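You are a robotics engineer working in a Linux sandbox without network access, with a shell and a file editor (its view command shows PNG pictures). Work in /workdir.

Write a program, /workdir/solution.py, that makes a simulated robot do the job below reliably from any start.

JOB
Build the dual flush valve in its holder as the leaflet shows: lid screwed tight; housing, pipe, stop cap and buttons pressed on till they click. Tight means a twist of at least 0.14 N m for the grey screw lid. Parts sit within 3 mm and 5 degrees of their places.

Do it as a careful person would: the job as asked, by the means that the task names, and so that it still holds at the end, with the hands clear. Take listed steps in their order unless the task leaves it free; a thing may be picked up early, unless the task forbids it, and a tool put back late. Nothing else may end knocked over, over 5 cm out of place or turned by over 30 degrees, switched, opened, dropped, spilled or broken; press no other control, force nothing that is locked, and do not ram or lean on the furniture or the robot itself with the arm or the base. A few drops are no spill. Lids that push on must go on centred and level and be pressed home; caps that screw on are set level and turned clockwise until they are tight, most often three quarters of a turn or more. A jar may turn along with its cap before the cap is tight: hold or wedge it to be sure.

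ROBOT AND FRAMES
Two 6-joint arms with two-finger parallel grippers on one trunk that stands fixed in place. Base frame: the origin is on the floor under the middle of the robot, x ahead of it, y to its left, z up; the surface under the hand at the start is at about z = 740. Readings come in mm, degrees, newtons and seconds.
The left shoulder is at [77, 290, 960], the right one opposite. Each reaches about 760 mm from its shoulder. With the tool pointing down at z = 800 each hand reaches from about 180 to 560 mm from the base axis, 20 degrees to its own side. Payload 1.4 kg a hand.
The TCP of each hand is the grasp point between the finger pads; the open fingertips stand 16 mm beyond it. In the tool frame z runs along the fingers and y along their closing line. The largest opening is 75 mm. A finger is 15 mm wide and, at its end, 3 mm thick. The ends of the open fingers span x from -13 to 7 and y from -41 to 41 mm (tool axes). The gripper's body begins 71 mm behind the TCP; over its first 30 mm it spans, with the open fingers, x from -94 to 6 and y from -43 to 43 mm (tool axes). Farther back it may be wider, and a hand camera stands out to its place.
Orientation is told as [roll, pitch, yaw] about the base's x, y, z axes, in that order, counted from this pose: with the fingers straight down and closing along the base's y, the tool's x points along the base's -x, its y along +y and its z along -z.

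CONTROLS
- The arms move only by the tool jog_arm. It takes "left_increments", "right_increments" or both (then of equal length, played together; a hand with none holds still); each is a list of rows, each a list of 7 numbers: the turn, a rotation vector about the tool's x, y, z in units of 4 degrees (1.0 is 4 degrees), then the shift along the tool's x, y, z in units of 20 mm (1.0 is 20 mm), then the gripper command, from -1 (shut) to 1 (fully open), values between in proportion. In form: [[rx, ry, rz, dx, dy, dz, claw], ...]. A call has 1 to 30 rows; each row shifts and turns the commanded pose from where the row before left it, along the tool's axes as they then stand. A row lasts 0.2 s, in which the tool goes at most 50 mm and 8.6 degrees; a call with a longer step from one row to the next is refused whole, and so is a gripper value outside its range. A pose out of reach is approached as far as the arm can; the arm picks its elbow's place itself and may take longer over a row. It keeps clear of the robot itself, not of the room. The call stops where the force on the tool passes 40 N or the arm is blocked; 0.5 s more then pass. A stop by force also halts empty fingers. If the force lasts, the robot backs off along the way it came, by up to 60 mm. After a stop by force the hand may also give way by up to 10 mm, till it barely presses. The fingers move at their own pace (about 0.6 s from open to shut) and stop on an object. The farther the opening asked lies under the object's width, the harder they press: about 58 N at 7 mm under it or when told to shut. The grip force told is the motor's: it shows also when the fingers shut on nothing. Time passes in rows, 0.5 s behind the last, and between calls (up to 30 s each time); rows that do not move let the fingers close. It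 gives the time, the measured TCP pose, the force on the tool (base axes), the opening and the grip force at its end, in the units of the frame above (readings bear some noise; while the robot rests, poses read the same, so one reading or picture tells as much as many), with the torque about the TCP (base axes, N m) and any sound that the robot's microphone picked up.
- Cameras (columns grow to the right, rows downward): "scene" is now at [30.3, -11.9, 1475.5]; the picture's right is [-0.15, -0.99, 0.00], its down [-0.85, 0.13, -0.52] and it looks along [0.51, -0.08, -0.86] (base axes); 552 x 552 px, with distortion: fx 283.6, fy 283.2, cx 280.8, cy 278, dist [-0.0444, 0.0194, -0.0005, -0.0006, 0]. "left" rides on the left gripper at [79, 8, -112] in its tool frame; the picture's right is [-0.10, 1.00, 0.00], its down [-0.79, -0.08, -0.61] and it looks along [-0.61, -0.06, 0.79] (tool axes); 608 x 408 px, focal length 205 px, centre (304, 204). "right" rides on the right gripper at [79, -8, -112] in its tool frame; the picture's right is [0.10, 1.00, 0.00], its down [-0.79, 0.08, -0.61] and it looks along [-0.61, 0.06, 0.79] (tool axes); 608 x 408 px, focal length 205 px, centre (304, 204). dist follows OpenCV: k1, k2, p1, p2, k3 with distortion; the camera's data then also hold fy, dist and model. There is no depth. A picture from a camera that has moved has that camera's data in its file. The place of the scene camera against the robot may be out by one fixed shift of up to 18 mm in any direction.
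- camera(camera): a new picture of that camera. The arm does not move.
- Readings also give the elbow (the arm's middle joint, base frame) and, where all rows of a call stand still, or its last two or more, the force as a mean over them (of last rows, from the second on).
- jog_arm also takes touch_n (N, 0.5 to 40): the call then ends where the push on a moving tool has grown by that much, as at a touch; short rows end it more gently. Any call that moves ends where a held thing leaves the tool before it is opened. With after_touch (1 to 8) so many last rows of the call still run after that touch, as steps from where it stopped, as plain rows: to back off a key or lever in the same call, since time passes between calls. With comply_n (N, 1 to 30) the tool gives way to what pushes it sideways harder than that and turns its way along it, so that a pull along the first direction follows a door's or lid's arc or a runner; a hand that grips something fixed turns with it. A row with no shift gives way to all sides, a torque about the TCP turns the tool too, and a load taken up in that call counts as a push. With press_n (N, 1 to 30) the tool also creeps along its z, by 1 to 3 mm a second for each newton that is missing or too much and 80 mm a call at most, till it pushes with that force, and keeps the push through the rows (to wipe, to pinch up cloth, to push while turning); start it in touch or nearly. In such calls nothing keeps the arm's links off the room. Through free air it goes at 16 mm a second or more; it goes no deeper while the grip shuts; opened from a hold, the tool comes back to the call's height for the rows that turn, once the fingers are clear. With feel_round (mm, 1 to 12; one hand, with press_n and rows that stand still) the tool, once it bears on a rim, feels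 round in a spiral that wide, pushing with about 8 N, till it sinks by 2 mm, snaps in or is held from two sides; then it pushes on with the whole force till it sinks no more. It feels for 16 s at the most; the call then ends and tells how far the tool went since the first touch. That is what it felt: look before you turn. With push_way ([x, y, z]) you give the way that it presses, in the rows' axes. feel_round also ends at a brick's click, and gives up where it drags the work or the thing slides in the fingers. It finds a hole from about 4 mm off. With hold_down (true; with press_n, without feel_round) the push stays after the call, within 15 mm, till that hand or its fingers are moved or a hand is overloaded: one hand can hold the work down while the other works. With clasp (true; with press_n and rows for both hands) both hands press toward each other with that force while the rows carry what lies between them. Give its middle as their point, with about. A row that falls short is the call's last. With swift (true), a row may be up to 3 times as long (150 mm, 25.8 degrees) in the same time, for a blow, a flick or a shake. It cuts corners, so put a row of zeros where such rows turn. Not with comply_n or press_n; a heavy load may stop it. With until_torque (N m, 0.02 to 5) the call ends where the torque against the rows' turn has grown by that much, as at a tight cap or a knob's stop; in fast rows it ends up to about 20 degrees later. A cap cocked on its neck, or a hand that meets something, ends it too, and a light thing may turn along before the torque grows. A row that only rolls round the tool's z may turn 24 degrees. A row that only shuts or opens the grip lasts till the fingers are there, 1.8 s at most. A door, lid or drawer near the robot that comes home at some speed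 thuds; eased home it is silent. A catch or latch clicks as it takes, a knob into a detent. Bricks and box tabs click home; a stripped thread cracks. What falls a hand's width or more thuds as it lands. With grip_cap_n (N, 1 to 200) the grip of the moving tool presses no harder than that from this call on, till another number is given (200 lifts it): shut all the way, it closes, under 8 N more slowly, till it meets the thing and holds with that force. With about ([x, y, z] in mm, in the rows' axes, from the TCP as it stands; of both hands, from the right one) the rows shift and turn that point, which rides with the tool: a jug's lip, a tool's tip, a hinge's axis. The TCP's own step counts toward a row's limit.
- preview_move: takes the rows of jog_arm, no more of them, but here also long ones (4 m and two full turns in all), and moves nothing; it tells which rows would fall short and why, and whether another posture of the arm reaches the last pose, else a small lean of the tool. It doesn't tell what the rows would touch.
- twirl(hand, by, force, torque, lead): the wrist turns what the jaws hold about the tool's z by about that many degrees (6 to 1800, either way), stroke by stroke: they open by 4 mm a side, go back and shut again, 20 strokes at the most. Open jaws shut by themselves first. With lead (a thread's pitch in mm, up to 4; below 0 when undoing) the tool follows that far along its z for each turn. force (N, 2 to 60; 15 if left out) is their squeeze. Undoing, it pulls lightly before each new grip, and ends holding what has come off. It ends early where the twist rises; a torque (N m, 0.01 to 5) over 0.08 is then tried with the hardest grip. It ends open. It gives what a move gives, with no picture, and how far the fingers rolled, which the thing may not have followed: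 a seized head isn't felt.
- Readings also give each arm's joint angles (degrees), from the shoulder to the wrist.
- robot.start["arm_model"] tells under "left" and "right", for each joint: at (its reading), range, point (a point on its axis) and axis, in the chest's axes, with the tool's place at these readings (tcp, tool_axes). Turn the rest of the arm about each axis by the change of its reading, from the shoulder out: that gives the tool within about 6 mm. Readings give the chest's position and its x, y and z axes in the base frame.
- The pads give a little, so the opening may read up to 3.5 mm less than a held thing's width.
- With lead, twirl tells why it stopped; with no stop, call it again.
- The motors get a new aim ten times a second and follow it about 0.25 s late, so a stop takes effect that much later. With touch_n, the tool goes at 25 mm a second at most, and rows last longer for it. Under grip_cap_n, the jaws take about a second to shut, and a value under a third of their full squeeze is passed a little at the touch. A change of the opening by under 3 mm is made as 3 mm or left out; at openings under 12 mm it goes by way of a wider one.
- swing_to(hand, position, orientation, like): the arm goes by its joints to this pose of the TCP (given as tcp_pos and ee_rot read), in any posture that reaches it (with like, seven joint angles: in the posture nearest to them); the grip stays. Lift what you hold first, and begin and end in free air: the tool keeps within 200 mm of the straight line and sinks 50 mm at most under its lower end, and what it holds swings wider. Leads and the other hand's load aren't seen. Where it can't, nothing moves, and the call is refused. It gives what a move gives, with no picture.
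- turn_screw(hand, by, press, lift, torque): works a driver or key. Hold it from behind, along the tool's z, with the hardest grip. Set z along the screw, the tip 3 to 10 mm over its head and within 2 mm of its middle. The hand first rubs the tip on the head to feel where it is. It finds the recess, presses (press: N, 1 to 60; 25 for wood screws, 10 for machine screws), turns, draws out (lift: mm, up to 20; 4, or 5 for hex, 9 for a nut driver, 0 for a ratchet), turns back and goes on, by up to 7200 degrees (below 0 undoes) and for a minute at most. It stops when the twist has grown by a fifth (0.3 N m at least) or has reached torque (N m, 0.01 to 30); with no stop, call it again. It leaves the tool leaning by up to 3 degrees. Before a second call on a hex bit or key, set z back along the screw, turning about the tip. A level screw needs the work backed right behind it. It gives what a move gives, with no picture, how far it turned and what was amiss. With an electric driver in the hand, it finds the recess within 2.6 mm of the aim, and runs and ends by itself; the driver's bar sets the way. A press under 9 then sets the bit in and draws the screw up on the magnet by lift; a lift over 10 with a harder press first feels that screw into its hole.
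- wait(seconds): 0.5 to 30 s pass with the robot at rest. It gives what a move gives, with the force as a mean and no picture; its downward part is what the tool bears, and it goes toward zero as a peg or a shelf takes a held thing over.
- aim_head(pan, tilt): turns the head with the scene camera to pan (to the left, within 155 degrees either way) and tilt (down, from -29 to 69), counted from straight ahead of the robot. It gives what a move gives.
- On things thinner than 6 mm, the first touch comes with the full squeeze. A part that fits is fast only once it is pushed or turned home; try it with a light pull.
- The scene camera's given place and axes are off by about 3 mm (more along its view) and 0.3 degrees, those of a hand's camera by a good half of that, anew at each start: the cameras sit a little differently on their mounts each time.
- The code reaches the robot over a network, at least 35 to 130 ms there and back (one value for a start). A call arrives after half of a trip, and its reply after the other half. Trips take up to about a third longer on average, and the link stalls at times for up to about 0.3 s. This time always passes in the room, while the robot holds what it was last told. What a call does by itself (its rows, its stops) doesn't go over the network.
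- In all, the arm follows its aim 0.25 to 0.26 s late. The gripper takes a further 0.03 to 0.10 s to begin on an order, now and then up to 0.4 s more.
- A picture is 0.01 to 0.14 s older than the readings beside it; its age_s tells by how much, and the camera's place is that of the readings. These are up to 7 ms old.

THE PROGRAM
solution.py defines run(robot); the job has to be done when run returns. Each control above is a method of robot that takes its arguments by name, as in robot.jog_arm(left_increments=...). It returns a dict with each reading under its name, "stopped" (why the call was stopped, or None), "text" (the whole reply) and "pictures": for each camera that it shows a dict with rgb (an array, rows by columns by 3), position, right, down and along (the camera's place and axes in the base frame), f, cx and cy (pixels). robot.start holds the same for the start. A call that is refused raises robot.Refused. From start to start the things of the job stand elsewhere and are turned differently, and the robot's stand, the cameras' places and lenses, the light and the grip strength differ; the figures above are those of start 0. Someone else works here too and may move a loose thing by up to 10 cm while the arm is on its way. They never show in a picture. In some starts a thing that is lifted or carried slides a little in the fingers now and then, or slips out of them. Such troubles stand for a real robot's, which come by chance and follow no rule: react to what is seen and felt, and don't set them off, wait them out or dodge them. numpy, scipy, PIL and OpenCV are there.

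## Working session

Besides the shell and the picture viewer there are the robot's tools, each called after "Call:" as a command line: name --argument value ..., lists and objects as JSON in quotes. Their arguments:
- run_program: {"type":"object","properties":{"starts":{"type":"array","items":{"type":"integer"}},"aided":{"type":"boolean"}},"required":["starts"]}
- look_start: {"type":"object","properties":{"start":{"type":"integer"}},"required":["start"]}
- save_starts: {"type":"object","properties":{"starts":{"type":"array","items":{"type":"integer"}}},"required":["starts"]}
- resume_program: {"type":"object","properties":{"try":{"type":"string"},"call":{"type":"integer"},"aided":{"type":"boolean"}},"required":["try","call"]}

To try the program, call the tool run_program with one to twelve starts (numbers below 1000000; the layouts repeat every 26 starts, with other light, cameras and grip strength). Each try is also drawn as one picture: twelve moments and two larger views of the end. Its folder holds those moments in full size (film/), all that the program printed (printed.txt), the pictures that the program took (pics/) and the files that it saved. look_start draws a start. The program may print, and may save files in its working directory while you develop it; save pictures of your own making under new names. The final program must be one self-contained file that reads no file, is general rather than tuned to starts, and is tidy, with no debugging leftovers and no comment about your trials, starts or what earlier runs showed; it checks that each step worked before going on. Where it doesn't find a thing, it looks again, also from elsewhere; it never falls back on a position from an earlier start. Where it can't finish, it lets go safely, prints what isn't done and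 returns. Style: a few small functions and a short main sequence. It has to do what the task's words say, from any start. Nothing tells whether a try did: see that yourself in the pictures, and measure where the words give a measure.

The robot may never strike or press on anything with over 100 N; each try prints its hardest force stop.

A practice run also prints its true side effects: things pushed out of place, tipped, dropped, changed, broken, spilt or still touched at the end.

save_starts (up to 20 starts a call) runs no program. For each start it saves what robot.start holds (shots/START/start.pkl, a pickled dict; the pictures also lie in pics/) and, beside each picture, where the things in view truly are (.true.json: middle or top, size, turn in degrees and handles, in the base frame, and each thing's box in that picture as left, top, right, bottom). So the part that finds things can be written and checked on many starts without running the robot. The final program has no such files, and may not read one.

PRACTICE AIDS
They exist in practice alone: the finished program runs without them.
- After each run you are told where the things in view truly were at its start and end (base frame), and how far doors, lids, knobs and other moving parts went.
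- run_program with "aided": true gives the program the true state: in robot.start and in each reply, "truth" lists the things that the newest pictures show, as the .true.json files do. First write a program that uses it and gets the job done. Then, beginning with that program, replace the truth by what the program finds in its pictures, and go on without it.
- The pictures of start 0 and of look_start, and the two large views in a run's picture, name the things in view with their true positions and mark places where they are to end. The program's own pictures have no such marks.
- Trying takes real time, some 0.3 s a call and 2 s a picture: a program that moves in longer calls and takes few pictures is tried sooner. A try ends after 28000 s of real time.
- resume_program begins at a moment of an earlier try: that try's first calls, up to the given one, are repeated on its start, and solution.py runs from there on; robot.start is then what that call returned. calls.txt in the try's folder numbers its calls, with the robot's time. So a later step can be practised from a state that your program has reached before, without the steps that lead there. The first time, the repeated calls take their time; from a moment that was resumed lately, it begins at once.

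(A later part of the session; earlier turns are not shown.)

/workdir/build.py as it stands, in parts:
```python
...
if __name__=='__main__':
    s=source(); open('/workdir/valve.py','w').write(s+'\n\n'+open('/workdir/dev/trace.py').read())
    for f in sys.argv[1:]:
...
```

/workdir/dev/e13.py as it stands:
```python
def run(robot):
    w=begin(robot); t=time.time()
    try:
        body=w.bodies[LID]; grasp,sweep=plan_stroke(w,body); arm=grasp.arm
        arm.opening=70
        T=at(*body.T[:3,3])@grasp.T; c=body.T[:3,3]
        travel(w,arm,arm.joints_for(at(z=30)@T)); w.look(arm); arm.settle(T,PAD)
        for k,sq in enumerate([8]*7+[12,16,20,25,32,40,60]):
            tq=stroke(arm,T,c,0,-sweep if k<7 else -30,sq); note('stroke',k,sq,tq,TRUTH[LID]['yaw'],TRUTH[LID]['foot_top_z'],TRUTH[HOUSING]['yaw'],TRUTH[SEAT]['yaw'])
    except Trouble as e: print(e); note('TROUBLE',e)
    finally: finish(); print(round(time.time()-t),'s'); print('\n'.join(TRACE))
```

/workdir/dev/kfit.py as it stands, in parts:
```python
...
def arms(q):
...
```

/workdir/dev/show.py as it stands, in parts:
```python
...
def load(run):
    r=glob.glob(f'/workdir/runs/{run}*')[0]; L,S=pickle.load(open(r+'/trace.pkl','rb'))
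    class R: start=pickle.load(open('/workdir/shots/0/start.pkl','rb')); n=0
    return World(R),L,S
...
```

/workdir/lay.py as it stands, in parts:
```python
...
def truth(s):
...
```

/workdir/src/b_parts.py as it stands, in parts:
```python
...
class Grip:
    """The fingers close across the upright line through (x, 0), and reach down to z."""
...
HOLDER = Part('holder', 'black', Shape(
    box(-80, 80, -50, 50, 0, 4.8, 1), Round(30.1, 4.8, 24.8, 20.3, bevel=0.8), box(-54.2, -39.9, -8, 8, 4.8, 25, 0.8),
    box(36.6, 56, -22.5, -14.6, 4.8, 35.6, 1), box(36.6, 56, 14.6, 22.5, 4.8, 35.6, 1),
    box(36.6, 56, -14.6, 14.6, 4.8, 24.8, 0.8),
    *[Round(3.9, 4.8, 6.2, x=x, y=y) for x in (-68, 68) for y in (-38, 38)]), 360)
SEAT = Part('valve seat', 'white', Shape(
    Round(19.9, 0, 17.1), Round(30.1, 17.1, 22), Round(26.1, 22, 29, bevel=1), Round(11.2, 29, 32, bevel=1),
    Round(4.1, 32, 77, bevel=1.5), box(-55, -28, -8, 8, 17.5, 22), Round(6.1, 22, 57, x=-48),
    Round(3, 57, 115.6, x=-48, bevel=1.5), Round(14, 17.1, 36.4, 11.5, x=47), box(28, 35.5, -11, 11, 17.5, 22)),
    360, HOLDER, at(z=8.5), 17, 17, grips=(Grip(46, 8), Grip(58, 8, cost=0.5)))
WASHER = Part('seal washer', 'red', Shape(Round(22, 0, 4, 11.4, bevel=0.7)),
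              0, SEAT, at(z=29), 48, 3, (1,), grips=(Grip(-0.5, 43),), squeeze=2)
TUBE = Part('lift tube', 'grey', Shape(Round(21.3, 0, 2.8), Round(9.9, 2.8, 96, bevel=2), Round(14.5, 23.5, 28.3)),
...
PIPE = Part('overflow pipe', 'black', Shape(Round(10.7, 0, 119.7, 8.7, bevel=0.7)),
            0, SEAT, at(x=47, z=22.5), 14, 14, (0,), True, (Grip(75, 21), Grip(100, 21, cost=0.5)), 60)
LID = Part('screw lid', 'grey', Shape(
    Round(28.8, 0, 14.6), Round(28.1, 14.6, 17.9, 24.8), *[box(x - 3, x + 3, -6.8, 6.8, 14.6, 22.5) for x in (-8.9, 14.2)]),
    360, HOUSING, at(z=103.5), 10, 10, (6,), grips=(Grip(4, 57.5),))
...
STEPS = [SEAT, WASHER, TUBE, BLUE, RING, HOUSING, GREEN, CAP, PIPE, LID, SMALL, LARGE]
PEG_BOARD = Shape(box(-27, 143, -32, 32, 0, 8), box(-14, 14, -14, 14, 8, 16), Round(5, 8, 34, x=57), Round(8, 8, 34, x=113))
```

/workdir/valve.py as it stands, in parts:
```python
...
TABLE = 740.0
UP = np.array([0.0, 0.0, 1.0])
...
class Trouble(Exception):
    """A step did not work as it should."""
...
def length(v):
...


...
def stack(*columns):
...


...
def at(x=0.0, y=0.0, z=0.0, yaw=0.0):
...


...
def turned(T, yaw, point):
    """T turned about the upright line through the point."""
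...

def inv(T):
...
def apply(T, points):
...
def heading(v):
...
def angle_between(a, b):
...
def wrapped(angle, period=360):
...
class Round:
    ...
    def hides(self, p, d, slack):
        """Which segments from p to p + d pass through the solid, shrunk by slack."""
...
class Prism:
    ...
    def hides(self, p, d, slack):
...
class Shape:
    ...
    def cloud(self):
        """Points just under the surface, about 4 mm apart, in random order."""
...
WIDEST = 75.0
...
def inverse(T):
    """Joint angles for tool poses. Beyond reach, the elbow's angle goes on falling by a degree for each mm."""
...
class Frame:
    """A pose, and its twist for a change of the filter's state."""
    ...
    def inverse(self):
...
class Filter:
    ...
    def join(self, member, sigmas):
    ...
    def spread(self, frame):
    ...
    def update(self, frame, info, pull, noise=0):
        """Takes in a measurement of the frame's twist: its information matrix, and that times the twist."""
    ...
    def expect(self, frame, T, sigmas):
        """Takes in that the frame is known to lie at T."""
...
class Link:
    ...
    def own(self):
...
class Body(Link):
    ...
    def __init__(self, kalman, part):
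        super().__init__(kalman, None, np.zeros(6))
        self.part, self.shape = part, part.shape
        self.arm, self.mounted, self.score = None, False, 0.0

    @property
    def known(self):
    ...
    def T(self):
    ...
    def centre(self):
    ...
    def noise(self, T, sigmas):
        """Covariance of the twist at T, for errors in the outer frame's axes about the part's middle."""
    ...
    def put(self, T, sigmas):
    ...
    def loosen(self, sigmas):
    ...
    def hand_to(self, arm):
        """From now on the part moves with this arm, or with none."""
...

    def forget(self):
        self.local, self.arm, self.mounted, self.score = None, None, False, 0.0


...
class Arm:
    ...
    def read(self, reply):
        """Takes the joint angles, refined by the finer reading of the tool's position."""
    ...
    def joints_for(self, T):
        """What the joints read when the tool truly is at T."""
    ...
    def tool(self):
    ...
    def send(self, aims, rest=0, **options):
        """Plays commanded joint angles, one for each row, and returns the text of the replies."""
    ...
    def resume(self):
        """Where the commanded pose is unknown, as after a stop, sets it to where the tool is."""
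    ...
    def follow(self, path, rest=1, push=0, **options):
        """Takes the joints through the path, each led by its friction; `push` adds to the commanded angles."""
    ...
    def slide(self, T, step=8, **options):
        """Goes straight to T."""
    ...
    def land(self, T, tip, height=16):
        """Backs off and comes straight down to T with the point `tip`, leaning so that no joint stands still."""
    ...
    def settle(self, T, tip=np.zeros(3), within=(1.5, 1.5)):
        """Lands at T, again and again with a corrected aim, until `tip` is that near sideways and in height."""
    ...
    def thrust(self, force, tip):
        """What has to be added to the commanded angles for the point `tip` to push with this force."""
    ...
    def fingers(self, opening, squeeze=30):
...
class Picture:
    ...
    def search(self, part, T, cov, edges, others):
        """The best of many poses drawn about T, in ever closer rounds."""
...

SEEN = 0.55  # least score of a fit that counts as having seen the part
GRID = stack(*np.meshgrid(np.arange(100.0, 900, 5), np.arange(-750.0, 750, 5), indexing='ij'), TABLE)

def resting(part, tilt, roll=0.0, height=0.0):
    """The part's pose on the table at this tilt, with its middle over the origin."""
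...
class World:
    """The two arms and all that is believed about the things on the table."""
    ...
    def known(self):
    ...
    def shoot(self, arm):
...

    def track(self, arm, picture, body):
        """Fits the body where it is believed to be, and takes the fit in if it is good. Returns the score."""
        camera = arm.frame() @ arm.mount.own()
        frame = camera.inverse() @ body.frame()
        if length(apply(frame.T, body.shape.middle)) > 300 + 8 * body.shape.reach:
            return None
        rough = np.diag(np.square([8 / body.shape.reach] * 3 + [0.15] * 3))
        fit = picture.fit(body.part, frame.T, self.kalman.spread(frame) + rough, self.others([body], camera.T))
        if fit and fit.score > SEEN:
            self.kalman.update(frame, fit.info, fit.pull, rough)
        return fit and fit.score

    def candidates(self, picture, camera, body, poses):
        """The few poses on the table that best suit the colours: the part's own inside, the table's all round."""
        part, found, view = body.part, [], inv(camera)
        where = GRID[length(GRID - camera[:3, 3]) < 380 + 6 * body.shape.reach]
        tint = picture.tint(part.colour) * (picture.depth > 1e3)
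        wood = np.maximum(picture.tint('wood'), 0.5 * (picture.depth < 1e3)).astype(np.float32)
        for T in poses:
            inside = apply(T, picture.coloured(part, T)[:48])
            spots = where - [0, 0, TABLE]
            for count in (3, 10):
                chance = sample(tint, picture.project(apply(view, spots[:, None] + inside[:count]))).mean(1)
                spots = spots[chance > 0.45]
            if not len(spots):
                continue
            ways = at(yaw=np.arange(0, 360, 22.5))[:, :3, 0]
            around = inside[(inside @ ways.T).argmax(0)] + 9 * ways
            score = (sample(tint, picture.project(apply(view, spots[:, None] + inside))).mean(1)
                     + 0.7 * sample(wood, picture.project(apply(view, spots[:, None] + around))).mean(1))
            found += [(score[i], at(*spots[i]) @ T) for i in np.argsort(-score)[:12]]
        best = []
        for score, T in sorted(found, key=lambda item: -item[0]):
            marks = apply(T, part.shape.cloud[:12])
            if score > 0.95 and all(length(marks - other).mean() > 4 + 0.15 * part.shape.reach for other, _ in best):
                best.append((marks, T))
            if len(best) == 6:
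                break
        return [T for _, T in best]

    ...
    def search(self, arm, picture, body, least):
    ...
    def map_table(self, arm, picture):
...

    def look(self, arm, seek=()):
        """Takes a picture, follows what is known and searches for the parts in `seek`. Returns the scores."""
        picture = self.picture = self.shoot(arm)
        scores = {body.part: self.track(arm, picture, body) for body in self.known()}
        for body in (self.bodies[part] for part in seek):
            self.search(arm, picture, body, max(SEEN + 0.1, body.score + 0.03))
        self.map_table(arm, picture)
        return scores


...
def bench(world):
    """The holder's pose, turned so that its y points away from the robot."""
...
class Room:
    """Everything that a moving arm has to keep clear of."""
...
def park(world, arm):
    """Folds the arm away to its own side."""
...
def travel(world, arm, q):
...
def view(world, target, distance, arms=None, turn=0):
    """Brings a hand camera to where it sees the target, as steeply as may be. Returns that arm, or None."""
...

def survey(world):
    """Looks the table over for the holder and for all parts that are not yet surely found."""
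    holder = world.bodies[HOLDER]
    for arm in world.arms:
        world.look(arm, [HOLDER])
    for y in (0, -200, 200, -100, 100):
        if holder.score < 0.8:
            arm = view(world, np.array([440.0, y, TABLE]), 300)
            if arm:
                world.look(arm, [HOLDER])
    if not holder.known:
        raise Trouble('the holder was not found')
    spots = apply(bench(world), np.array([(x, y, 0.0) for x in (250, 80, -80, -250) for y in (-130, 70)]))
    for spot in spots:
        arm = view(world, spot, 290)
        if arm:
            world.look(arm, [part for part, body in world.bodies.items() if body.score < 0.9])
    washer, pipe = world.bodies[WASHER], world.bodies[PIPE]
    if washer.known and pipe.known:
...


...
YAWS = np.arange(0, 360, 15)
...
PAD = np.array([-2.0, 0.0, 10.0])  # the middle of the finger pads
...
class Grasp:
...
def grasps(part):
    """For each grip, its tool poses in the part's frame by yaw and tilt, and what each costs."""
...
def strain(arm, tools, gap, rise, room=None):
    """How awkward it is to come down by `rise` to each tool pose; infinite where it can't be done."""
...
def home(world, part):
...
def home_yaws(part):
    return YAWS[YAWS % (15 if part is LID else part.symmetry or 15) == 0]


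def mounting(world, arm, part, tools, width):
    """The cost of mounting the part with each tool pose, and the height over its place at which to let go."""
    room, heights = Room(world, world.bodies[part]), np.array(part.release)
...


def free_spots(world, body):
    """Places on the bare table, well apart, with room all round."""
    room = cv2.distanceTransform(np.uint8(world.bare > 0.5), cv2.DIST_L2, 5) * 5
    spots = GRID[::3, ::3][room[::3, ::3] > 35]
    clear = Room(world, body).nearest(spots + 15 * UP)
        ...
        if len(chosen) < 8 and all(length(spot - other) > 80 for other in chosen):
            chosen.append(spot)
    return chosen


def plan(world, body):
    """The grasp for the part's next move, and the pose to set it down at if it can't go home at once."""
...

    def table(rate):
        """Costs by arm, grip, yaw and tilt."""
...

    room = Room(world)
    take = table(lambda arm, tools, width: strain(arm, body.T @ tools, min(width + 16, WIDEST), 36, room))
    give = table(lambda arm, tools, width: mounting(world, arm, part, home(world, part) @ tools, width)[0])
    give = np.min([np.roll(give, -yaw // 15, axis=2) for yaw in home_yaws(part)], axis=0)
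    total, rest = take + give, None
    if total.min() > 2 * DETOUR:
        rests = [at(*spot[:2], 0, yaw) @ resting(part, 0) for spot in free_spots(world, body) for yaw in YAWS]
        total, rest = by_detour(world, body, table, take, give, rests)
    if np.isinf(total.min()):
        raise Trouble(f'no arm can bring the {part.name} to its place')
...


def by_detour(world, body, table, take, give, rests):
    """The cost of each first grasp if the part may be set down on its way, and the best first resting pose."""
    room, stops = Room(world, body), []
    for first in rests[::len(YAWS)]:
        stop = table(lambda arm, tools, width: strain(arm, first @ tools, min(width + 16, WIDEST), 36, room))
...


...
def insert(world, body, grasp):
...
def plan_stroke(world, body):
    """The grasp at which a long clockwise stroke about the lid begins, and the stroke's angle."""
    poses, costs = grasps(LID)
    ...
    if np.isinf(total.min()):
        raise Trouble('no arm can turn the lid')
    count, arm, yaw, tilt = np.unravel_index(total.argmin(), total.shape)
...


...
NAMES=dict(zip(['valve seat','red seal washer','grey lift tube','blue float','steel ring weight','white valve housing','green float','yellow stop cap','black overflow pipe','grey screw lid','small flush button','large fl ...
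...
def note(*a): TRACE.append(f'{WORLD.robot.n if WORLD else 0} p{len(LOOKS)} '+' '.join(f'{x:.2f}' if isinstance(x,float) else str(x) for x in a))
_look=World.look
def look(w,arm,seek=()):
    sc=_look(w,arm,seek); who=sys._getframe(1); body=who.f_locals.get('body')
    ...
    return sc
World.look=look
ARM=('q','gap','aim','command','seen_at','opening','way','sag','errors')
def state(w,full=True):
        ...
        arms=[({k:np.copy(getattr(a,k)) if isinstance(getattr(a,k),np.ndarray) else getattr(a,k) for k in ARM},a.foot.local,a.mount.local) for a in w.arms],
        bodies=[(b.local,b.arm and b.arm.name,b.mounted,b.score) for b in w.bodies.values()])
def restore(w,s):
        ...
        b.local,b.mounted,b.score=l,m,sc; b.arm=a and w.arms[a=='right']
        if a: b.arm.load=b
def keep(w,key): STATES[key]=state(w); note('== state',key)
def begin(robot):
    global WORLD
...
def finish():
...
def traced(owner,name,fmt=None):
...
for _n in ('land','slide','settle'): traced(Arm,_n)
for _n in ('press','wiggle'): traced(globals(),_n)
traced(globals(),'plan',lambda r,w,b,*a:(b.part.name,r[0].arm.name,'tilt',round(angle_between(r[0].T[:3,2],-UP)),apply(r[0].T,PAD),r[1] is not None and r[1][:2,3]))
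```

View /workdir/v/a.png

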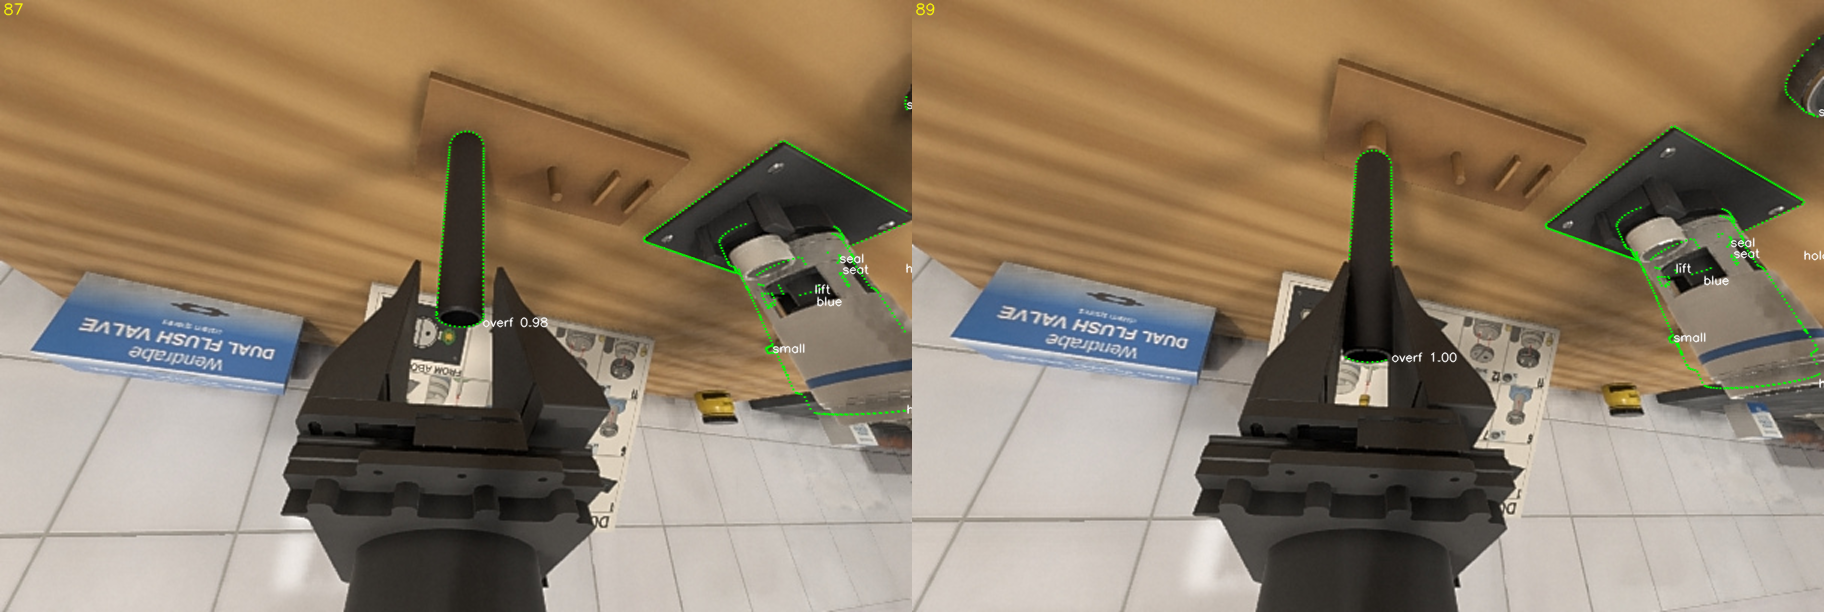

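```bash
cd /workdir && python - <<'E'
p='src/g_world.py'; s=open(p).read()
s=s.replace("SEEN = 0.55  # least score of a fit that counts as having seen the part\n",
"SEEN, FOUND = 0.45, 0.65  # least scores of a fit that confirms a part's pose, and of one that finds it anew\n")
old=s[s.index("    def track(self"):s.index("    def candidates(self")]
new='''    def track(self, arm, picture, body, doubt=None):
        """Fits the body where it is believed to be, or as far off as `doubt` if that is clearly better.

        Returns the score, which is None where the body is out of view."""
        camera = arm.frame() @ arm.mount.own()
        frame = camera.inverse() @ body.frame()
        if length(apply(frame.T, body.shape.middle)) > 300 + 8 * body.shape.reach:
            return None
        rough = np.diag(np.square([8 / body.shape.reach] * 3 + [0.15] * 3))
        cov, others = self.kalman.spread(frame) + rough, self.others([body], camera.T)
        fit = picture.fit(body.part, frame.T, cov, others)
        if doubt is not None:
            moved = picture.fit(body.part, frame.T, cov + body.noise(body.local, doubt), others)
            if moved and moved.score > max(FOUND - 0.1, fit.score + 0.08 if fit else 0):
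                body.loosen(doubt)
                fit = moved
        if fit and fit.score > SEEN:
            self.kalman.update(frame, fit.info, fit.pull, rough)
        return fit and fit.score

'''
s=s.replace(old,new)
old=s[s.index("    def look(self"):]
new='''    def look(self, arm, seek=(), doubts=None):
        """Takes a picture, follows what is known and searches for the bodies in `seek`. Returns the scores."""
        picture = self.shoot(arm)
        scores = {body: self.track(arm, picture, body, (doubts or {}).get(body)) for body in self.known()}
        for body in seek:
            self.search(arm, picture, body, max(FOUND, body.score + 0.03))
        self.map_table(arm, picture)
        return scores
'''
s=s.replace(old,new)
open(p,'w').write(s)

p='src/h_paths.py'; s=open(p).read()
old=s[s.index("def survey(world)"):]
new='''def find_holder(world):
    holder = world.bodies[HOLDER]
    for arm in world.arms:
        world.look(arm, [holder])
    for y in (0, -200, 200, -100, 100, -300, 300):
        arm = holder.score < 0.8 and view(world, np.array([440.0, y, TABLE]), 300)
        if arm:
            world.look(arm, [holder])
    if not holder.known:
        raise Trouble('the holder was not found')


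def survey(world, wanted=None, turn=0):
    """Looks the table over for all parts that are not yet surely found, or until the wanted one is."""
    spots = apply(bench(world), np.array([(x, y, 0.0) for x in (250, 80, -80, -250) for y in (-130, 70)]))
    for spot in spots:
        arm = not (wanted and wanted.known) and view(world, spot, 290, turn=turn)
        if arm:
            world.look(arm, [body for body in world.bodies.values() if body.score < 0.9 and not body.mounted])
    washer, pipe = world.bodies[WASHER], world.bodies[PIPE]
    if washer.known and pipe.known and not len(world.peg_board):
        world.peg_board = apply(at(*washer.centre[:2], TABLE, heading(pipe.centre - washer.centre)), PEG_BOARD.cloud)


def locate(world, body):
    """Looks for a part from several sides, first where it was last seen and then all over the table."""
    for turn in (0, 60, -60) if body.last_seen is not None else ():
        arm = not body.known and view(world, np.r_[body.last_seen[:2], TABLE], 270, turn=turn)
        if arm:
            world.look(arm, [body])
    for turn in (45, -45):
        survey(world, body, turn)
    if not body.known:
        raise Trouble(f'the {body.part.name} was not found')
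'''
s=s.replace(old,new)
open(p,'w').write(s)

p='src/d_filter.py'; s=open(p).read()
s=s.replace("        self.arm, self.mounted, self.score = None, False, 0.0\n","        self.arm, self.mounted, self.score, self.last_seen = None, False, 0.0, None\n")
s=s.replace("    def forget(self):\n","    def forget(self):\n        self.last_seen = self.centre\n")
open(p,'w').write(s)

p='src/b_parts.py'; s=open(p).read()
s=s.replace("grips=(Grip(-0.5, 43),), squeeze=2","grips=(Grip(-0.5, 43), Grip(0.8, 43, cost=2)), squeeze=2")
open(p,'w').write(s)

p='src/i_plans.py'; s=open(p).read()
s=s.replace("    return YAWS[YAWS % (15 if part is LID else part.symmetry or 15) == 0]","    return YAWS[YAWS % (part.symmetry or 15) == 0]")
old=s[s.index("def mounting("):s.index("def free_spots(")]
new='''def blindness(world, arm, tools, target, but):
    """The cost of each tool pose from which something hides the target from the hand's camera."""
    eyes = apply(tools, arm.mount.local[:3, 3]).reshape(-1, 3)
    hidden = [body.shape.hides(apply(inv(body.T), eyes), apply(inv(body.T), target))
              for body in world.known() if body is not but]
    return 5 * np.any(hidden, axis=0).reshape(tools.shape[:-2])


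def mounting(world, arm, part, tools, width):
    """The cost of mounting the part with each tool pose, and the height over its place at which to let go."""
    body, heights = world.bodies[part], np.array(part.release)
    room = Room(world, body)
    costs = np.array([strain(arm, at(z=z) @ tools, width + 8, part.entry + 22 - z, room) + z / 15 for z in heights])
    blind = blindness(world, arm, at(z=part.snug + 5) @ tools, apply(home(world, part), UP * (part.snug + 2)), body)
    return costs.min(0) + blind, heights[costs.argmin(0)]


'''
s=s.replace(old,new)
s=s.replace("room[::3, ::3] > 35]","room[::3, ::3] > 45]")
s=s.replace('''def free_spots(world, body):
    """Places on the bare table, well apart, with room all round."""''','''def free_rests(world, body):
    """The part upright and turned every way, at places on the bare table with room all round."""''')
s=s.replace("            chosen.append(spot)\n    return chosen\n","            chosen.append(spot)\n    return np.array([at(*spot, YAWS) for spot in chosen]).reshape(-1, 4, 4)\n")
s=s.replace('''        rests = [at(*spot[:2], 0, yaw) @ resting(part, 0) for spot in free_spots(world, body) for yaw in YAWS]
        total, rest = by_detour(world, body, table, take, give, rests)
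''','''        total, rest = by_detour(world, body, table, take, give)
''')
s=s.replace("def by_detour(world, body, table, take, give, rests):","def by_detour(world, body, table, take, give):")
s=s.replace("    room, stops = Room(world, body), []\n","    room, rests, stops = Room(world, body), free_rests(world, body), []\n")
s=s.replace("    take = table(lambda arm, tools, width: strain(arm, body.T @ tools, min(width + 16, WIDEST), 36, room))\n",
"    take = table(lambda arm, tools, width: strain(arm, body.T @ tools, min(width + 16, WIDEST), 36, room)\n                 + blindness(world, arm, body.T @ tools, body.centre, body))\n")
open(p,'w').write(s)
E
cat > src/j_handling.py <<'E'
# ---------------------------------------------------------------- handling the parts

# How far a part may have moved unseen: degrees about x, y, z, then mm along them.
PUSHED = [0.1, 0.1, 8, 7, 7, 0.1]  # on the table
SLID = [2, 8, 2, 5, 0.3, 5]        # in the fingers, in the tool's axes
STUCK = [2, 2, 2, 1, 1, 10]        # on its way home


def watch(world, arm, body):
    """Looks, and makes sure that the part is about where it is believed to be."""
    score = world.look(arm, doubts={body: SLID if body.arm else PUSHED})[body]
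    if score is not None and score < SEEN:
        if not body.arm:
            body.forget()
        raise Trouble(f'the {body.part.name} is not where it was')


def grip(world, body, grasp):
    """Comes down on the part from above, correcting the aim by the hand's camera, and takes hold of it."""
    arm = grasp.arm
    arm.opening = min(grasp.width + 16, WIDEST)
    travel(world, arm, arm.joints_for(at(z=36) @ body.T @ grasp.T))
    body.loosen([0.1, 0.1, 2, 1.5, 1.5, 0.1])
    watch(world, arm, body)
    arm.settle(at(z=18) @ body.T @ grasp.T, PAD, (2.5, 3))
    watch(world, arm, body)
    arm.settle(body.T @ grasp.T, PAD)
    watch(world, arm, body)
    arm.fingers(0, body.part.squeeze)
    if not -5 < arm.gap - grasp.width < 2.5:
        arm.fingers(grasp.width + 16)
        body.forget()
        raise Trouble(f'the fingers missed the {body.part.name}')
    body.hand_to(arm)
    arm.load = body
    body.loosen([2, 1, 3, 0.7, 3, 0.7])
    pads = at(*apply(grasp.T, PAD), heading(grasp.T[:3, 1]) - 90)
    world.kalman.expect(body.own() @ Frame(pads, 0), inv(grasp.T) @ pads, [0.6, 99, 99, 99, 0.4, 99])


def lift(world, body):
    body.arm.slide(at(z=36) @ body.arm.tool, rest=2)
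    body.loosen([1, 1.5, 1, 0.7, 0.2, 0.7])
    watch(world, body.arm, body)


def carry(world, body, T):
    travel(world, body.arm, body.arm.joints_for(T @ inv(body.local)))
    body.loosen([1, 3, 1, 2, 0.2, 2])


def let_go(arm):
    """Opens the fingers. The robot may change the commanded pose as they open, so it is set anew."""
    arm.load.hand_to(None)
    arm.load = None
    arm.fingers(arm.gap + 10)
    arm.resume()


def set_down(world, body, rest):
    arm = body.arm
    carry(world, body, at(z=36) @ rest)
    world.look(arm, doubts={body: SLID})
    tip = body.local[:3, 3]
    arm.settle(at(z=6) @ rest @ inv(body.local), tip, (3, 2))
    arm.land(at(z=-3) @ rest @ inv(body.local), tip)
    let_go(arm)
    body.put(at(*body.T[:2, 3], TABLE, heading(body.T[:3, 0])), [0.3, 0.3, 3, 2, 2, 0.4])
    arm.slide(at(z=36) @ arm.tool, rest=2)


def fetch(world, body):
    """Picks the part up, setting it down and taking it anew until it is held in a way that can bring it home."""
    for _ in range(4):
        grasp, rest = plan(world, body)
        grip(world, body, grasp)
        lift(world, body)
        if rest is None:
            return
        set_down(world, body, rest)
    raise Trouble(f'the {body.part.name} could not be turned the right way')


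def offset(world, body):
    """Where the part's foot is from its place."""
    return body.T[:3, 3] - home(world, body.part)[:3, 3]


def turn_from_home(world, body):
    """How far the part is turned from the nearest of the ways in which it fits."""
    turn = heading(body.T[:3, 0]) - heading(home(world, body.part)[:3, 0])
    return wrapped(turn, body.part.symmetry) if body.part.symmetry else 0.0


def press(arm, T, tip, force):
    """Pushes straight down at T, with the force rising and falling again. Returns whether something snapped in."""
    q, push = arm.joints_for(T), arm.thrust(-force * UP, tip)
    rising = np.r_[np.linspace(0, 1, int(force / 2.5) + 2), 1, 1][:, None]
    text = arm.follow([q] * len(rising), push=rising * push)
    arm.send(q + arm.sag + np.linspace(0.7, 0, len(rising) // 3 + 1)[:, None] * push, rest=1)
    return 'snap' in text or 'click' in text


def wiggle(arm, T, tip, force, sway):
    """Pushes down at T while pushing sideways, round and round, and twisting to and fro."""
    count = np.arange(26)
    swell = np.interp(count, [0, 18, 23, 25], [0.2, 1, 1, 0])
    forces = stack(sway * swell * np.cos(count), sway * swell * np.sin(count), -force * np.minimum(count / 3, 1))
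    path = turned(T, 3 * swell * np.sin(0.7 * count), apply(T, tip))
    arm.follow(arm.joints_for(path), push=arm.thrust(forces, tip))


class Fitting:
    """Brings a held part to its place, turned in the way that suits the arm best."""

    def __init__(self, world, body):
        self.world, self.body, self.part, self.arm = world, body, body.part, body.arm
        yaws = home_yaws(self.part)
        tools = home(world, self.part) @ at(yaw=yaws) @ inv(body.local)
        costs, heights = mounting(world, self.arm, self.part, tools, self.arm.gap)
        if np.isinf(costs.min()):
            raise Trouble(f'the {self.part.name} is badly held')
        self.yaw, self.release = yaws[costs.argmin()], heights[costs.argmin()]

    def place(self, z):
        return at(z=z) @ home(self.world, self.part) @ at(yaw=self.yaw)

    def over(self, z):
        """The tool's pose with the part this high over its place, and the part's foot in the tool's frame."""
        return self.place(z) @ inv(self.body.local), self.body.local[:3, 3]

    def height(self):
        return offset(self.world, self.body)[2]

    def watch(self):
        watch(self.world, self.arm, self.body)

    def approach(self):
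        """Carries the part to just over its last tight fit."""
        part, arm = self.part, self.arm
        carry(self.world, self.body, self.place(part.entry + 22))
        if part is not SEAT:
            self.world.bodies[part.base].loosen([0.4, 0.4, 0.7, 0.3, 0.3, 0.2])
        self.watch()
        if part.entry > part.snug:
            arm.settle(*self.over(part.entry + 6), (2, 3))
            self.watch()
            arm.slide(self.over(part.snug + 16)[0], 5)
        arm.settle(*self.over(part.snug + 6), (2, 2))

    def enter(self):
        """Aims by the camera and lowers the part into its fit, wiggling it where it catches."""
        arm, snug = self.arm, self.part.snug
        inside = max(snug - 2.5, self.release + 1.5)
        for sway in (1.5, 2, 3):
            self.watch()
            arm.settle(*self.over(snug + 4), (0.7, 1.5))
            self.watch()
            arm.land(*self.over(snug - 7), 22)
            self.world.look(arm)
            if self.height() > inside:
                wiggle(arm, *self.over(snug - 2), 2, sway)
            if self.height() < inside:
                return
        raise Trouble(f'the {self.part.name} does not go on')

    def drive(self):
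        """Slides the part on as far as the fingers can go with it, and presses it home."""
        arm, z = self.arm, self.release
        arm.slide(self.over(z - 1)[0], 4)
        if self.height() > z + 2:
            wiggle(arm, *self.over(z), 3, 2)
        if self.part.clicks:
            if not any(press(arm, *self.over(0), force) for force in (26, 32, 36)):
                raise Trouble(f'the {self.part.name} does not click')
        elif z == self.part.release[0]:
            press(arm, *self.over(z), 5)

    def leave(self):
        """Lets go, backs off and makes sure that the part sits where it should."""
        world, body, arm, z = self.world, self.body, self.arm, self.part.release[0] * (self.part is LID)
        let_go(arm)
        body.put(self.place(z), [0.7, 0.7, 2, 0.7, 0.7, 2])
        body.mounted = True
        near = world.look(arm, doubts={body: STUCK})[body]
        arm.slide(at(z=self.part.entry + 22 - self.release) @ arm.tool, rest=2)
        far = world.look(arm, doubts={body: STUCK})[body]
        scores = [score for score in (near, far) if score is not None]
        if not self.part.clicks and (max(scores, default=1) < SEEN or length(offset(world, body) - z * UP) > 2.7):
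            raise Trouble(f'the {self.part.name} does not sit right')
E
cat > src/k_job.py <<'E'
# ---------------------------------------------------------------- the lid

TIGHT = 0.2       # N m beyond the twist of the freely turning lid
STROKE_GAP = 70


def plan_stroke(world, body):
    """The grasp at which a long clockwise stroke about the lid begins, and the stroke's angle."""
    poses, costs = grasps(LID)
    room, axis = Room(world, body), at(*body.T[:3, 3])
    costs = np.array([strain(arm, axis @ poses[0], STROKE_GAP, 30, room) for arm in world.arms]) + costs
    worst = np.maximum.accumulate([np.roll(costs, count, axis=1) for count in range(8)])
    total = worst[1:] + (20 / np.arange(1, 8)).reshape(-1, 1, 1, 1)
    if np.isinf(total.min()):
        raise Trouble('no arm can turn the lid')
    count, arm, yaw, tilt = np.unravel_index(total.argmin(), total.shape)
    return Grasp(world.arms[arm], poses[0, yaw, tilt], LID.grips[0].width), 15 * (count + 1)


def stroke(arm, path, squeeze):
    """Grips the lid, turns it along the path, lets go and comes back. Returns the twist at the stroke's end."""
    arm.fingers(0, squeeze)
    if abs(arm.gap - LID.grips[0].width) > 3:
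        raise Trouble('the fingers missed the lid')
    arm.follow(path[1:], push=arm.thrust(-2 * UP, PAD))
    torque = arm.torque
    arm.fingers(STROKE_GAP)
    arm.resume()
    arm.follow(path[-2::-1])
    return torque


def tighten(world, body):
    """Screws the lid on until the twist has risen. The grip is light, so the pads slide before the thread strips."""
    grasp, sweep = plan_stroke(world, body)
    arm = grasp.arm
    arm.opening = STROKE_GAP
    travel(world, arm, arm.joints_for(at(z=30) @ at(*body.T[:3, 3]) @ grasp.T))
    world.look(arm)
    start = at(*body.T[:3, 3]) @ grasp.T
    arm.settle(start, PAD)
    path = arm.joints_for(turned(start, np.arange(0, -sweep - 1, -7.5), body.T[:3, 3]))
    twists = [stroke(arm, path, 12)]
    while twists[-1] < min(twists) + TIGHT:
        if len(twists) * sweep > 1500:
            raise Trouble('the lid does not get tight')
        twists.append(stroke(arm, path, 12 + max(0, len(twists) * sweep - 800) / 30))
    arm.slide(at(z=36) @ arm.tool, rest=2)
    body.put(home(world, LID), [0.7, 0.7, 4, 0.7, 0.7, 2])
    world.look(arm, doubts={body: [1, 1, 15, 1, 1, 4]})
    if length(offset(world, body)) > 2.7:
        raise Trouble('the lid does not sit right')


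# ---------------------------------------------------------------- the job

def mount(world, body):
    if not body.known:
        locate(world, body)
    fetch(world, body)
    fitting = Fitting(world, body)
    fitting.approach()
    fitting.enter()
    fitting.drive()
    fitting.leave()
    if body.part is LID:
        tighten(world, body)


def back_off(world):
    """Lifts the hands clear of the work and sets down what they still hold."""
    for arm in world.arms:
        body = arm.load
        if body and arm.gap < 4:
            arm.load = None
            body.forget()
        elif not body:
            arm.fingers(max(arm.opening, arm.gap + 10))
        if arm.tool[2, 3] < TABLE + 190:
            arm.slide(at(z=TABLE + 190 - arm.tool[2, 3]) @ arm.tool, rest=2)
        if arm.load:
            rests = free_rests(world, body)
            costs = strain(arm, rests @ inv(body.local), arm.gap + 10, 36, Room(world))
            if np.isinf(costs.min(initial=np.inf)):
                raise Trouble(f'there is no room to set the {body.part.name} down')
            set_down(world, body, rests[costs.argmin()])


def do_step(world, body):
    """Mounts one part, beginning anew after any trouble."""
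    for _ in range(5):
        try:
            return mount(world, body)
        except Trouble as trouble:
            print(f'Trying again: {trouble}.')
            back_off(world)
            if body.mounted:
                raise
    raise Trouble(f'the {body.part.name} could not be mounted')


def run(robot):
    world, to_do = World(robot), list(STEPS)
    try:
        find_holder(world)
        survey(world)
        while to_do:
            do_step(world, world.bodies[to_do[0]])
            to_do.pop(0)
        for arm in world.arms:
            park(world, arm)
    except (Trouble, robot.Refused) as trouble:
        print(f'Stopped: {trouble}.')
    print('Not done: ' + ', '.join(part.name for part in to_do) if to_do else 'The valve is built.')
E
python - <<'E'
p='/workdir/dev/trace.py'; s=open(p).read()
old=s[s.index("def look(w,arm"):s.index("World.look=look")]
new='''def look(w,arm,seek=(),doubts=None):
    who=sys._getframe(1); body=who.f_locals.get('body') or getattr(who.f_locals.get('self'),'body',None); before=body.T if body and body.known else None
    sc=_look(w,arm,seek,doubts); sc2={b.part:s for b,s in sc.items()}
    ok,jpg=cv2.imencode('.jpg',w.robot.last['pictures'][arm.name]['rgb'][...,::-1],[1,97,cv2.IMWRITE_JPEG_SAMPLING_FACTOR,cv2.IMWRITE_JPEG_SAMPLING_FACTOR_444])
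    shot={k:v for k,v in w.robot.last['pictures'][arm.name].items() if k!='rgb'}
    LOOKS.append(dict(jpg=jpg,shot=shot,arm=arm.name,state=state(w,False),scores={p.name:s for p,s in sc2.items()},body=body and body.part.name,truth={p.name:t for p,t in TRUTH.items()},seek=[b.part.name for b in seek]))
    if body and body.known:
        t=TRUTH.get(body.part); b=w.bodies[body.part.base] if body.part.base else body
        jump=0 if before is None else length(apply(body.T,body.shape.cloud[:30])-apply(before,body.shape.cloud[:30])).max()
        note('   look',body.part.name,sc.get(body),'base',sc.get(b),'gap',round(arm.gap),*(('JUMP',jump) if jump>3 else ()),*(('off',offset(w,body)) if body.part.base and b.known and length(offset(w,body)[:2])<15 else ()),*(('err',body.centre-t['centre'],'true',t['centre'],t['tilt'],t['yaw']) if t else ()))
    return sc
'''
s=s.replace(old,new)
s=s.replace("bodies=[(b.local,b.arm and b.arm.name,b.mounted,b.score) for b in w.bodies.values()])","bodies=[(b.local,b.arm and b.arm.name,b.mounted,b.score) for b in w.bodies.values()],seen=[b.last_seen for b in w.bodies.values()])")
s=s.replace("        if a: b.arm.load=b\n","        if a: b.arm.load=b\n    for b,x in zip(w.bodies.values(),s.get('seen',())): b.last_seen=x\n")
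s=s.replace("for _n in ('press','wiggle'): traced(globals(),_n)","for _n in ('press','wiggle'): traced(globals(),_n)\ntraced(globals(),'stroke',lambda r,*a:(r,*((TRUTH[LID]['yaw'],TRUTH[LID]['centre']) if LID in TRUTH else ())))\ntraced(globals(),'plan_stroke',lambda r,*a:(r[0].arm.name,r[1],heading(r[0].T[:3,2]),angle_between(r[0].T[:3,2],-UP)))")
open(p,'w').write(s)
E
cat > dev/go.py <<'E'
_run,_World,_do,_find,_survey,_print=run,World,do_step,find_holder,survey,print
def print(*a): note('PRINT',*a); _print(WORLD.robot.n,*a)
def do_step(w,body):
    if 'STATE' in globals() and body.mounted: return
    keep(w,body.part.name); return _do(w,body)
def find_holder(w):
    if 'STATE' not in globals(): _find(w)
def survey(w,*a):
    if a or 'STATE' not in globals(): _survey(w,*a)
    if not a: note([(b.part.name[:9],round(float(b.score),2),*([np.round(b.centre-TRUTH[b.part]['centre']).tolist()] if b.known and b.part in TRUTH else [])) for b in w.bodies.values()])
def run(robot):
    global World
    w=begin(robot); t=time.time(); World=lambda r:w
    try: _run(robot)
    finally: finish(); _print(round(time.time()-t),'s',len(LOOKS),'pics',round(time.process_time()),'cpu')
E
cat > dev/plans.py <<'E'
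"""offline planner test from truth: python dev/plans.py 0 1 2 ..."""
import sys; sys.path.insert(0,'/workdir')
from valve import *
import valve, json
from lay import truth
class R: start=pickle.load(open('/workdir/shots/0/start.pkl','rb')); n=0
def setup(s,H):
    w=World(R); w.bodies[HOLDER].put(at(*H[:2],740,H[2]),[1]*6); T=truth(s)
    for n,t in T.items():
        if n in NAMES:
            p=NAMES[n]; P=at(*t['centre'][:2],0,t['yaw'])@resting(p,t['tilt'],0,t['foot_top_z'][0]-740 if p in(WASHER,PIPE) else 0); w.bodies[p].put(P,[1]*6)
    loc=apply(inv(bench(w)),GRID); w.bare[(np.abs(loc[...,0])<420)&(loc[...,1]>-215)&(loc[...,1]<215)]=1
    return w
E
python build.py dev/trace.py dev/go.py && python -c "import valve" && cat lay.py && ls *.pkl dev/*.pkl
```

```text
import json,glob,pickle,sys
import numpy as np
def truth(s):
    d={}
    for f in glob.glob(f'shots/{s}/pics/*.true.json'):
        for t in json.load(open(f))['things']: d[t['name']]=t
    return d
if __name__=='__main__':
    T={s:truth(s) for s in range(26) if glob.glob(f'shots/{s}/pics/*.true.json')}
    names=sorted({n for d in T.values() for n in d})
    for n in names:
        print(n)
        print('  '+' | '.join(f"{s}:{T[s][n]['centre'][0]:.0f},{T[s][n]['centre'][1]:.0f},{T[s][n]['centre'][2]:.0f} y{T[s][n]['yaw']:.0f} t{T[s][n]['tilt']}" for s in T if n in T[s]))
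        print('  ',{tuple(T[s][n]['size']) for s in T if n in T[s]})
dev/b1.pkl
dev/b2.pkl
dev/cams.pkl
dev/cams2.pklls: cannot access '*.pkl': No such file or directory
```

```bash
cd /workdir && python -m pyflakes solution.py 2>/dev/null | head
```

```text
(no output)
```

Call:
run_program --starts '[1,5,13,15]' --aided true

```text
start 1: the program ran to its end; ended at 185 s after 83 calls; force stops 0; side effects: none; picture: runs/022_start1/film.png
truly, at the start (base frame, mm): valve seat middle [452.0, 195.0, 798.0], turned -3.0 degrees; red seal washer middle [470.0, -266.0, 758.0], turned -69.0 degrees; grey lift tube middle [251.0, -317.0, 788.0], turned -35.0 degrees; blue float middle [608.0, -276.0, 755.0], turned -168.0 degrees; steel ring weight middle [360.0, 96.0, 744.0], turned -9.0 degrees; green float middle [554.0, -79.0, 754.0], turned 122.0 degrees; white valve housing middle [578.0, 27.0, 768.0], turned -18.0 degrees; black overflow pipe middle [510.0, -372.0, 808.0], turned -69.0 degrees; yellow stop cap middle [404.0, -179.0, 747.0], turned 63.0 degrees; grey screw lid middle [515.0, 375.0, 751.0], turned -56.0 degrees; large flush button middle [619.0, 263.0, 748.0], turned 71.0 degrees; small flush button middle [368.0, -64.0, 748.0], turned 121.0 degrees; peg board middle [491.0, -320.0, 757.0], turned -69.0 degrees
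truly, at the end (base frame, mm): valve seat middle [447.0, -53.0, 806.0], turned -90.0 degrees; red seal washer middle [444.0, -49.0, 782.0], turned -22.0 degrees; grey lift tube middle [251.0, -317.0, 788.0], turned -35.0 degrees; blue float middle [608.0, -276.0, 755.0], turned -168.0 degrees; steel ring weight middle [360.0, 96.0, 744.0], turned -9.0 degrees; green float middle [554.0, -79.0, 754.0], turned 122.0 degrees; white valve housing middle [578.0, 27.0, 768.0], turned -18.0 degrees; black overflow pipe middle [510.0, -372.0, 808.0], turned -70.0 degrees; yellow stop cap middle [404.0, -179.0, 747.0], turned 63.0 degrees; grey screw lid middle [515.0, 375.0, 751.0], turned -56.0 degrees; large flush button middle [619.0, 263.0, 748.0], turned 71.0 degrees; small flush button middle [368.0, -64.0, 748.0], turned 121.0 degrees; peg board middle [491.0, -320.0, 757.0], turned -70.0 degrees; valve leaflet middle [782.0, -58.0, 873.0], turned -97.0 degrees
80 Trying again: the seal washer does not sit right.
83 Stopped: the seal washer does not sit right.
83 Not done: seal washer, lift tube, blue float, ring weight, housing, green float, stop cap, overflow pipe, screw lid, small button, large button
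223 s 31 pics 52 cpu

start 5: the program ran to its end; ended at 435 s after 213 calls; force stops 0; side effects: none; picture: runs/022_start5/film.png
truly, at the start (base frame, mm): valve seat middle [627.0, 8.0, 798.0], turned 43.0 degrees; red seal washer middle [498.0, -369.0, 758.0], turned -92.0 degrees; grey lift tube middle [424.0, -288.0, 788.0], turned 143.0 degrees; blue float middle [553.0, -283.0, 755.0], turned 105.0 degrees; steel ring weight middle [642.0, -316.0, 744.0], turned -114.0 degrees; green float middle [711.0, -458.0, 754.0], turned -179.0 degrees; white valve housing middle [524.0, 211.0, 768.0], turned -13.0 degrees; black overflow pipe middle [493.0, -482.0, 808.0], turned -92.0 degrees; yellow stop cap middle [425.0, -452.0, 747.0], turned -141.0 degrees; grey screw lid middle [483.0, 16.0, 751.0], turned 104.0 degrees; large flush button middle [339.0, -7.0, 748.0], turned -8.0 degrees; small flush button middle [325.0, 61.0, 748.0], turned -145.0 degrees; peg board middle [495.0, -427.0, 757.0], turned -92.0 degrees
truly, at the end (base frame, mm): valve seat middle [497.0, -153.0, 806.0], turned -90.0 degrees; red seal washer middle [496.0, -150.0, 780.0], turned -122.0 degrees; grey lift tube middle [497.0, -150.0, 830.0], turned 37.0 degrees; blue float middle [498.0, -150.0, 825.0], turned 164.0 degrees; steel ring weight middle [498.0, -150.0, 845.0], turned -99.0 degrees; green float middle [711.0, -458.0, 754.0], turned -179.0 degrees; white valve housing middle [524.0, 211.0, 768.0], turned -13.0 degrees; black overflow pipe middle [493.0, -482.0, 808.0], turned -92.0 degrees; yellow stop cap middle [425.0, -452.0, 747.0], turned -141.0 degrees; grey screw lid middle [483.0, 16.0, 751.0], turned 104.0 degrees; large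 flush button middle [339.0, -7.0, 748.0], turned -8.0 degrees; small flush button middle [325.0, 61.0, 748.0], turned -145.0 degrees; peg board middle [495.0, -427.0, 757.0], turned -92.0 degrees; valve leaflet middle [824.0, -94.0, 873.0], turned -91.0 degrees
202 Trying again: no arm can bring the housing to its place.
205 Trying again: no arm can bring the housing to its place.
207 Trying again: no arm can bring the housing to its place.
209 Trying again: no arm can bring the housing to its place.
211 Trying again: no arm can bring the housing to its place.
213 Stopped: the housing could not be mounted.
213 Not done: housing, green float, stop cap, overflow pipe, screw lid, small button, large button
495 s 73 pics 80 cpu

start 13: the program ran to its end; ended at 244 s after 99 calls; force stops 0; side effects: valve seal is still touched; picture: runs/022_start13/film.png
truly, at the start (base frame, mm): valve seat middle [601.0, 120.0, 798.0], turned -120.0 degrees; red seal washer middle [506.0, -226.0, 758.0], turned -87.0 degrees; grey lift tube middle [622.0, -73.0, 755.0], turned -96.0 degrees; blue float middle [408.0, -249.0, 755.0], turned 176.0 degrees; steel ring weight middle [650.0, -261.0, 744.0], turned 164.0 degrees; green float middle [319.0, 2.0, 754.0], turned 84.0 degrees; white valve housing middle [396.0, 187.0, 768.0], turned -110.0 degrees; black overflow pipe middle [513.0, -339.0, 808.0], turned -87.0 degrees; yellow stop cap middle [600.0, -407.0, 747.0], turned 177.0 degrees; grey screw lid middle [406.0, 59.0, 751.0], turned 6.0 degrees; small flush button middle [481.0, 177.0, 748.0], turned 47.0 degrees; peg board middle [510.0, -284.0, 757.0], turned -87.0 degrees
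truly, at the end (base frame, mm): valve seat middle [497.0, -54.0, 806.0], turned -90.0 degrees; red seal washer middle [497.0, -51.0, 922.0], turned -12.0 degrees; grey lift tube middle [622.0, -73.0, 755.0], turned -96.0 degrees; blue float middle [408.0, -249.0, 755.0], turned 176.0 degrees; steel ring weight middle [650.0, -261.0, 744.0], turned 164.0 degrees; green float middle [319.0, 2.0, 754.0], turned 84.0 degrees; white valve housing middle [396.0, 187.0, 768.0], turned -110.0 degrees; black overflow pipe middle [513.0, -339.0, 808.0], turned -87.0 degrees; yellow stop cap middle [600.0, -407.0, 747.0], turned 177.0 degrees; grey screw lid middle [406.0, 59.0, 751.0], turned 6.0 degrees; large flush button middle [503.0, 323.0, 748.0], turned 140.0 degrees; small flush button middle [481.0, 177.0, 748.0], turned 47.0 degrees; peg board middle [510.0, -284.0, 757.0], turned -87.0 degrees; valve leaflet middle [813.0, -11.0, 873.0], turned -97.0 degrees
97 Trying again: the seal washer does not go on.
99 Stopped: there is no room to set the seal washer down.
99 Not done: seal washer, lift tube, blue float, ring weight, housing, green float, stop cap, overflow pipe, screw lid, small button, large button
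331 s 38 pics 57 cpu

start 15: the program ran to its end; ended at 1579 s after 740 calls; force stops 0; side effects: none; picture: runs/022_start15/film.png
truly, at the start (base frame, mm): valve seat middle [559.0, -239.0, 798.0], turned 24.0 degrees; red seal washer middle [364.0, -303.0, 758.0], turned -135.0 degrees; grey lift tube middle [326.0, -491.0, 788.0], turned 52.0 degrees; blue float middle [429.0, -355.0, 755.0], turned 131.0 degrees; steel ring weight middle [312.0, -36.0, 744.0], turned -104.0 degrees; green float middle [242.0, -121.0, 754.0], turned -58.0 degrees; white valve housing middle [476.0, 41.0, 768.0], turned 136.0 degrees; black overflow pipe middle [284.0, -383.0, 808.0], turned -135.0 degrees; yellow stop cap middle [316.0, -216.0, 747.0], turned 53.0 degrees; grey screw lid middle [673.0, 219.0, 751.0], turned -104.0 degrees; large flush button middle [722.0, -110.0, 748.0], turned 100.0 degrees; small flush button middle [544.0, -89.0, 748.0], turned -33.0 degrees; peg board middle [323.0, -344.0, 757.0], turned -135.0 degrees; valve leaflet middle [659.0, -397.0, 873.0], turned -135.0 degrees
truly, at the end (base frame, mm): valve seat middle [420.0, -141.0, 806.0], turned -135.0 degrees; grey lift tube middle [422.0, -139.0, 830.0], turned 84.0 degrees; blue float middle [423.0, -139.0, 825.0], turned -90.0 degrees; green float middle [456.0, -105.0, 820.0], turned -103.0 degrees; white valve housing middle [422.0, -139.0, 828.0], turned -136.0 degrees; black overflow pipe middle [389.0, -172.0, 831.0], turned -106.0 degrees; yellow stop cap middle [456.0, -105.0, 862.0], turned -6.0 degrees; grey screw lid middle [422.0, -139.0, 886.0], turned 57.0 degrees; large flush button middle [722.0, -110.0, 748.0], turned 100.0 degrees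; small flush button middle [306.0, -8.0, 748.0], turned -151.0 degrees; peg board middle [326.0, -345.0, 757.0], turned -134.0 degrees
48 Trying again: the valve seat is not where it was.
98 Trying again: stopped in row 4 (right hand): the held thing left the tool; the commanded pose is now the measured one.
341 Trying again: the overflow pipe does not click.
528 Trying again: the small button does not go on.
582 Trying again: the small button does not click.
633 Trying again: the small button does not click.
681 Trying again: the small button does not go on.
730 Trying again: the small button does not go on.
740 Stopped: the small button could not be mounted.
740 Not done: small button, large button
2259 s 217 pics 155 cpu
```

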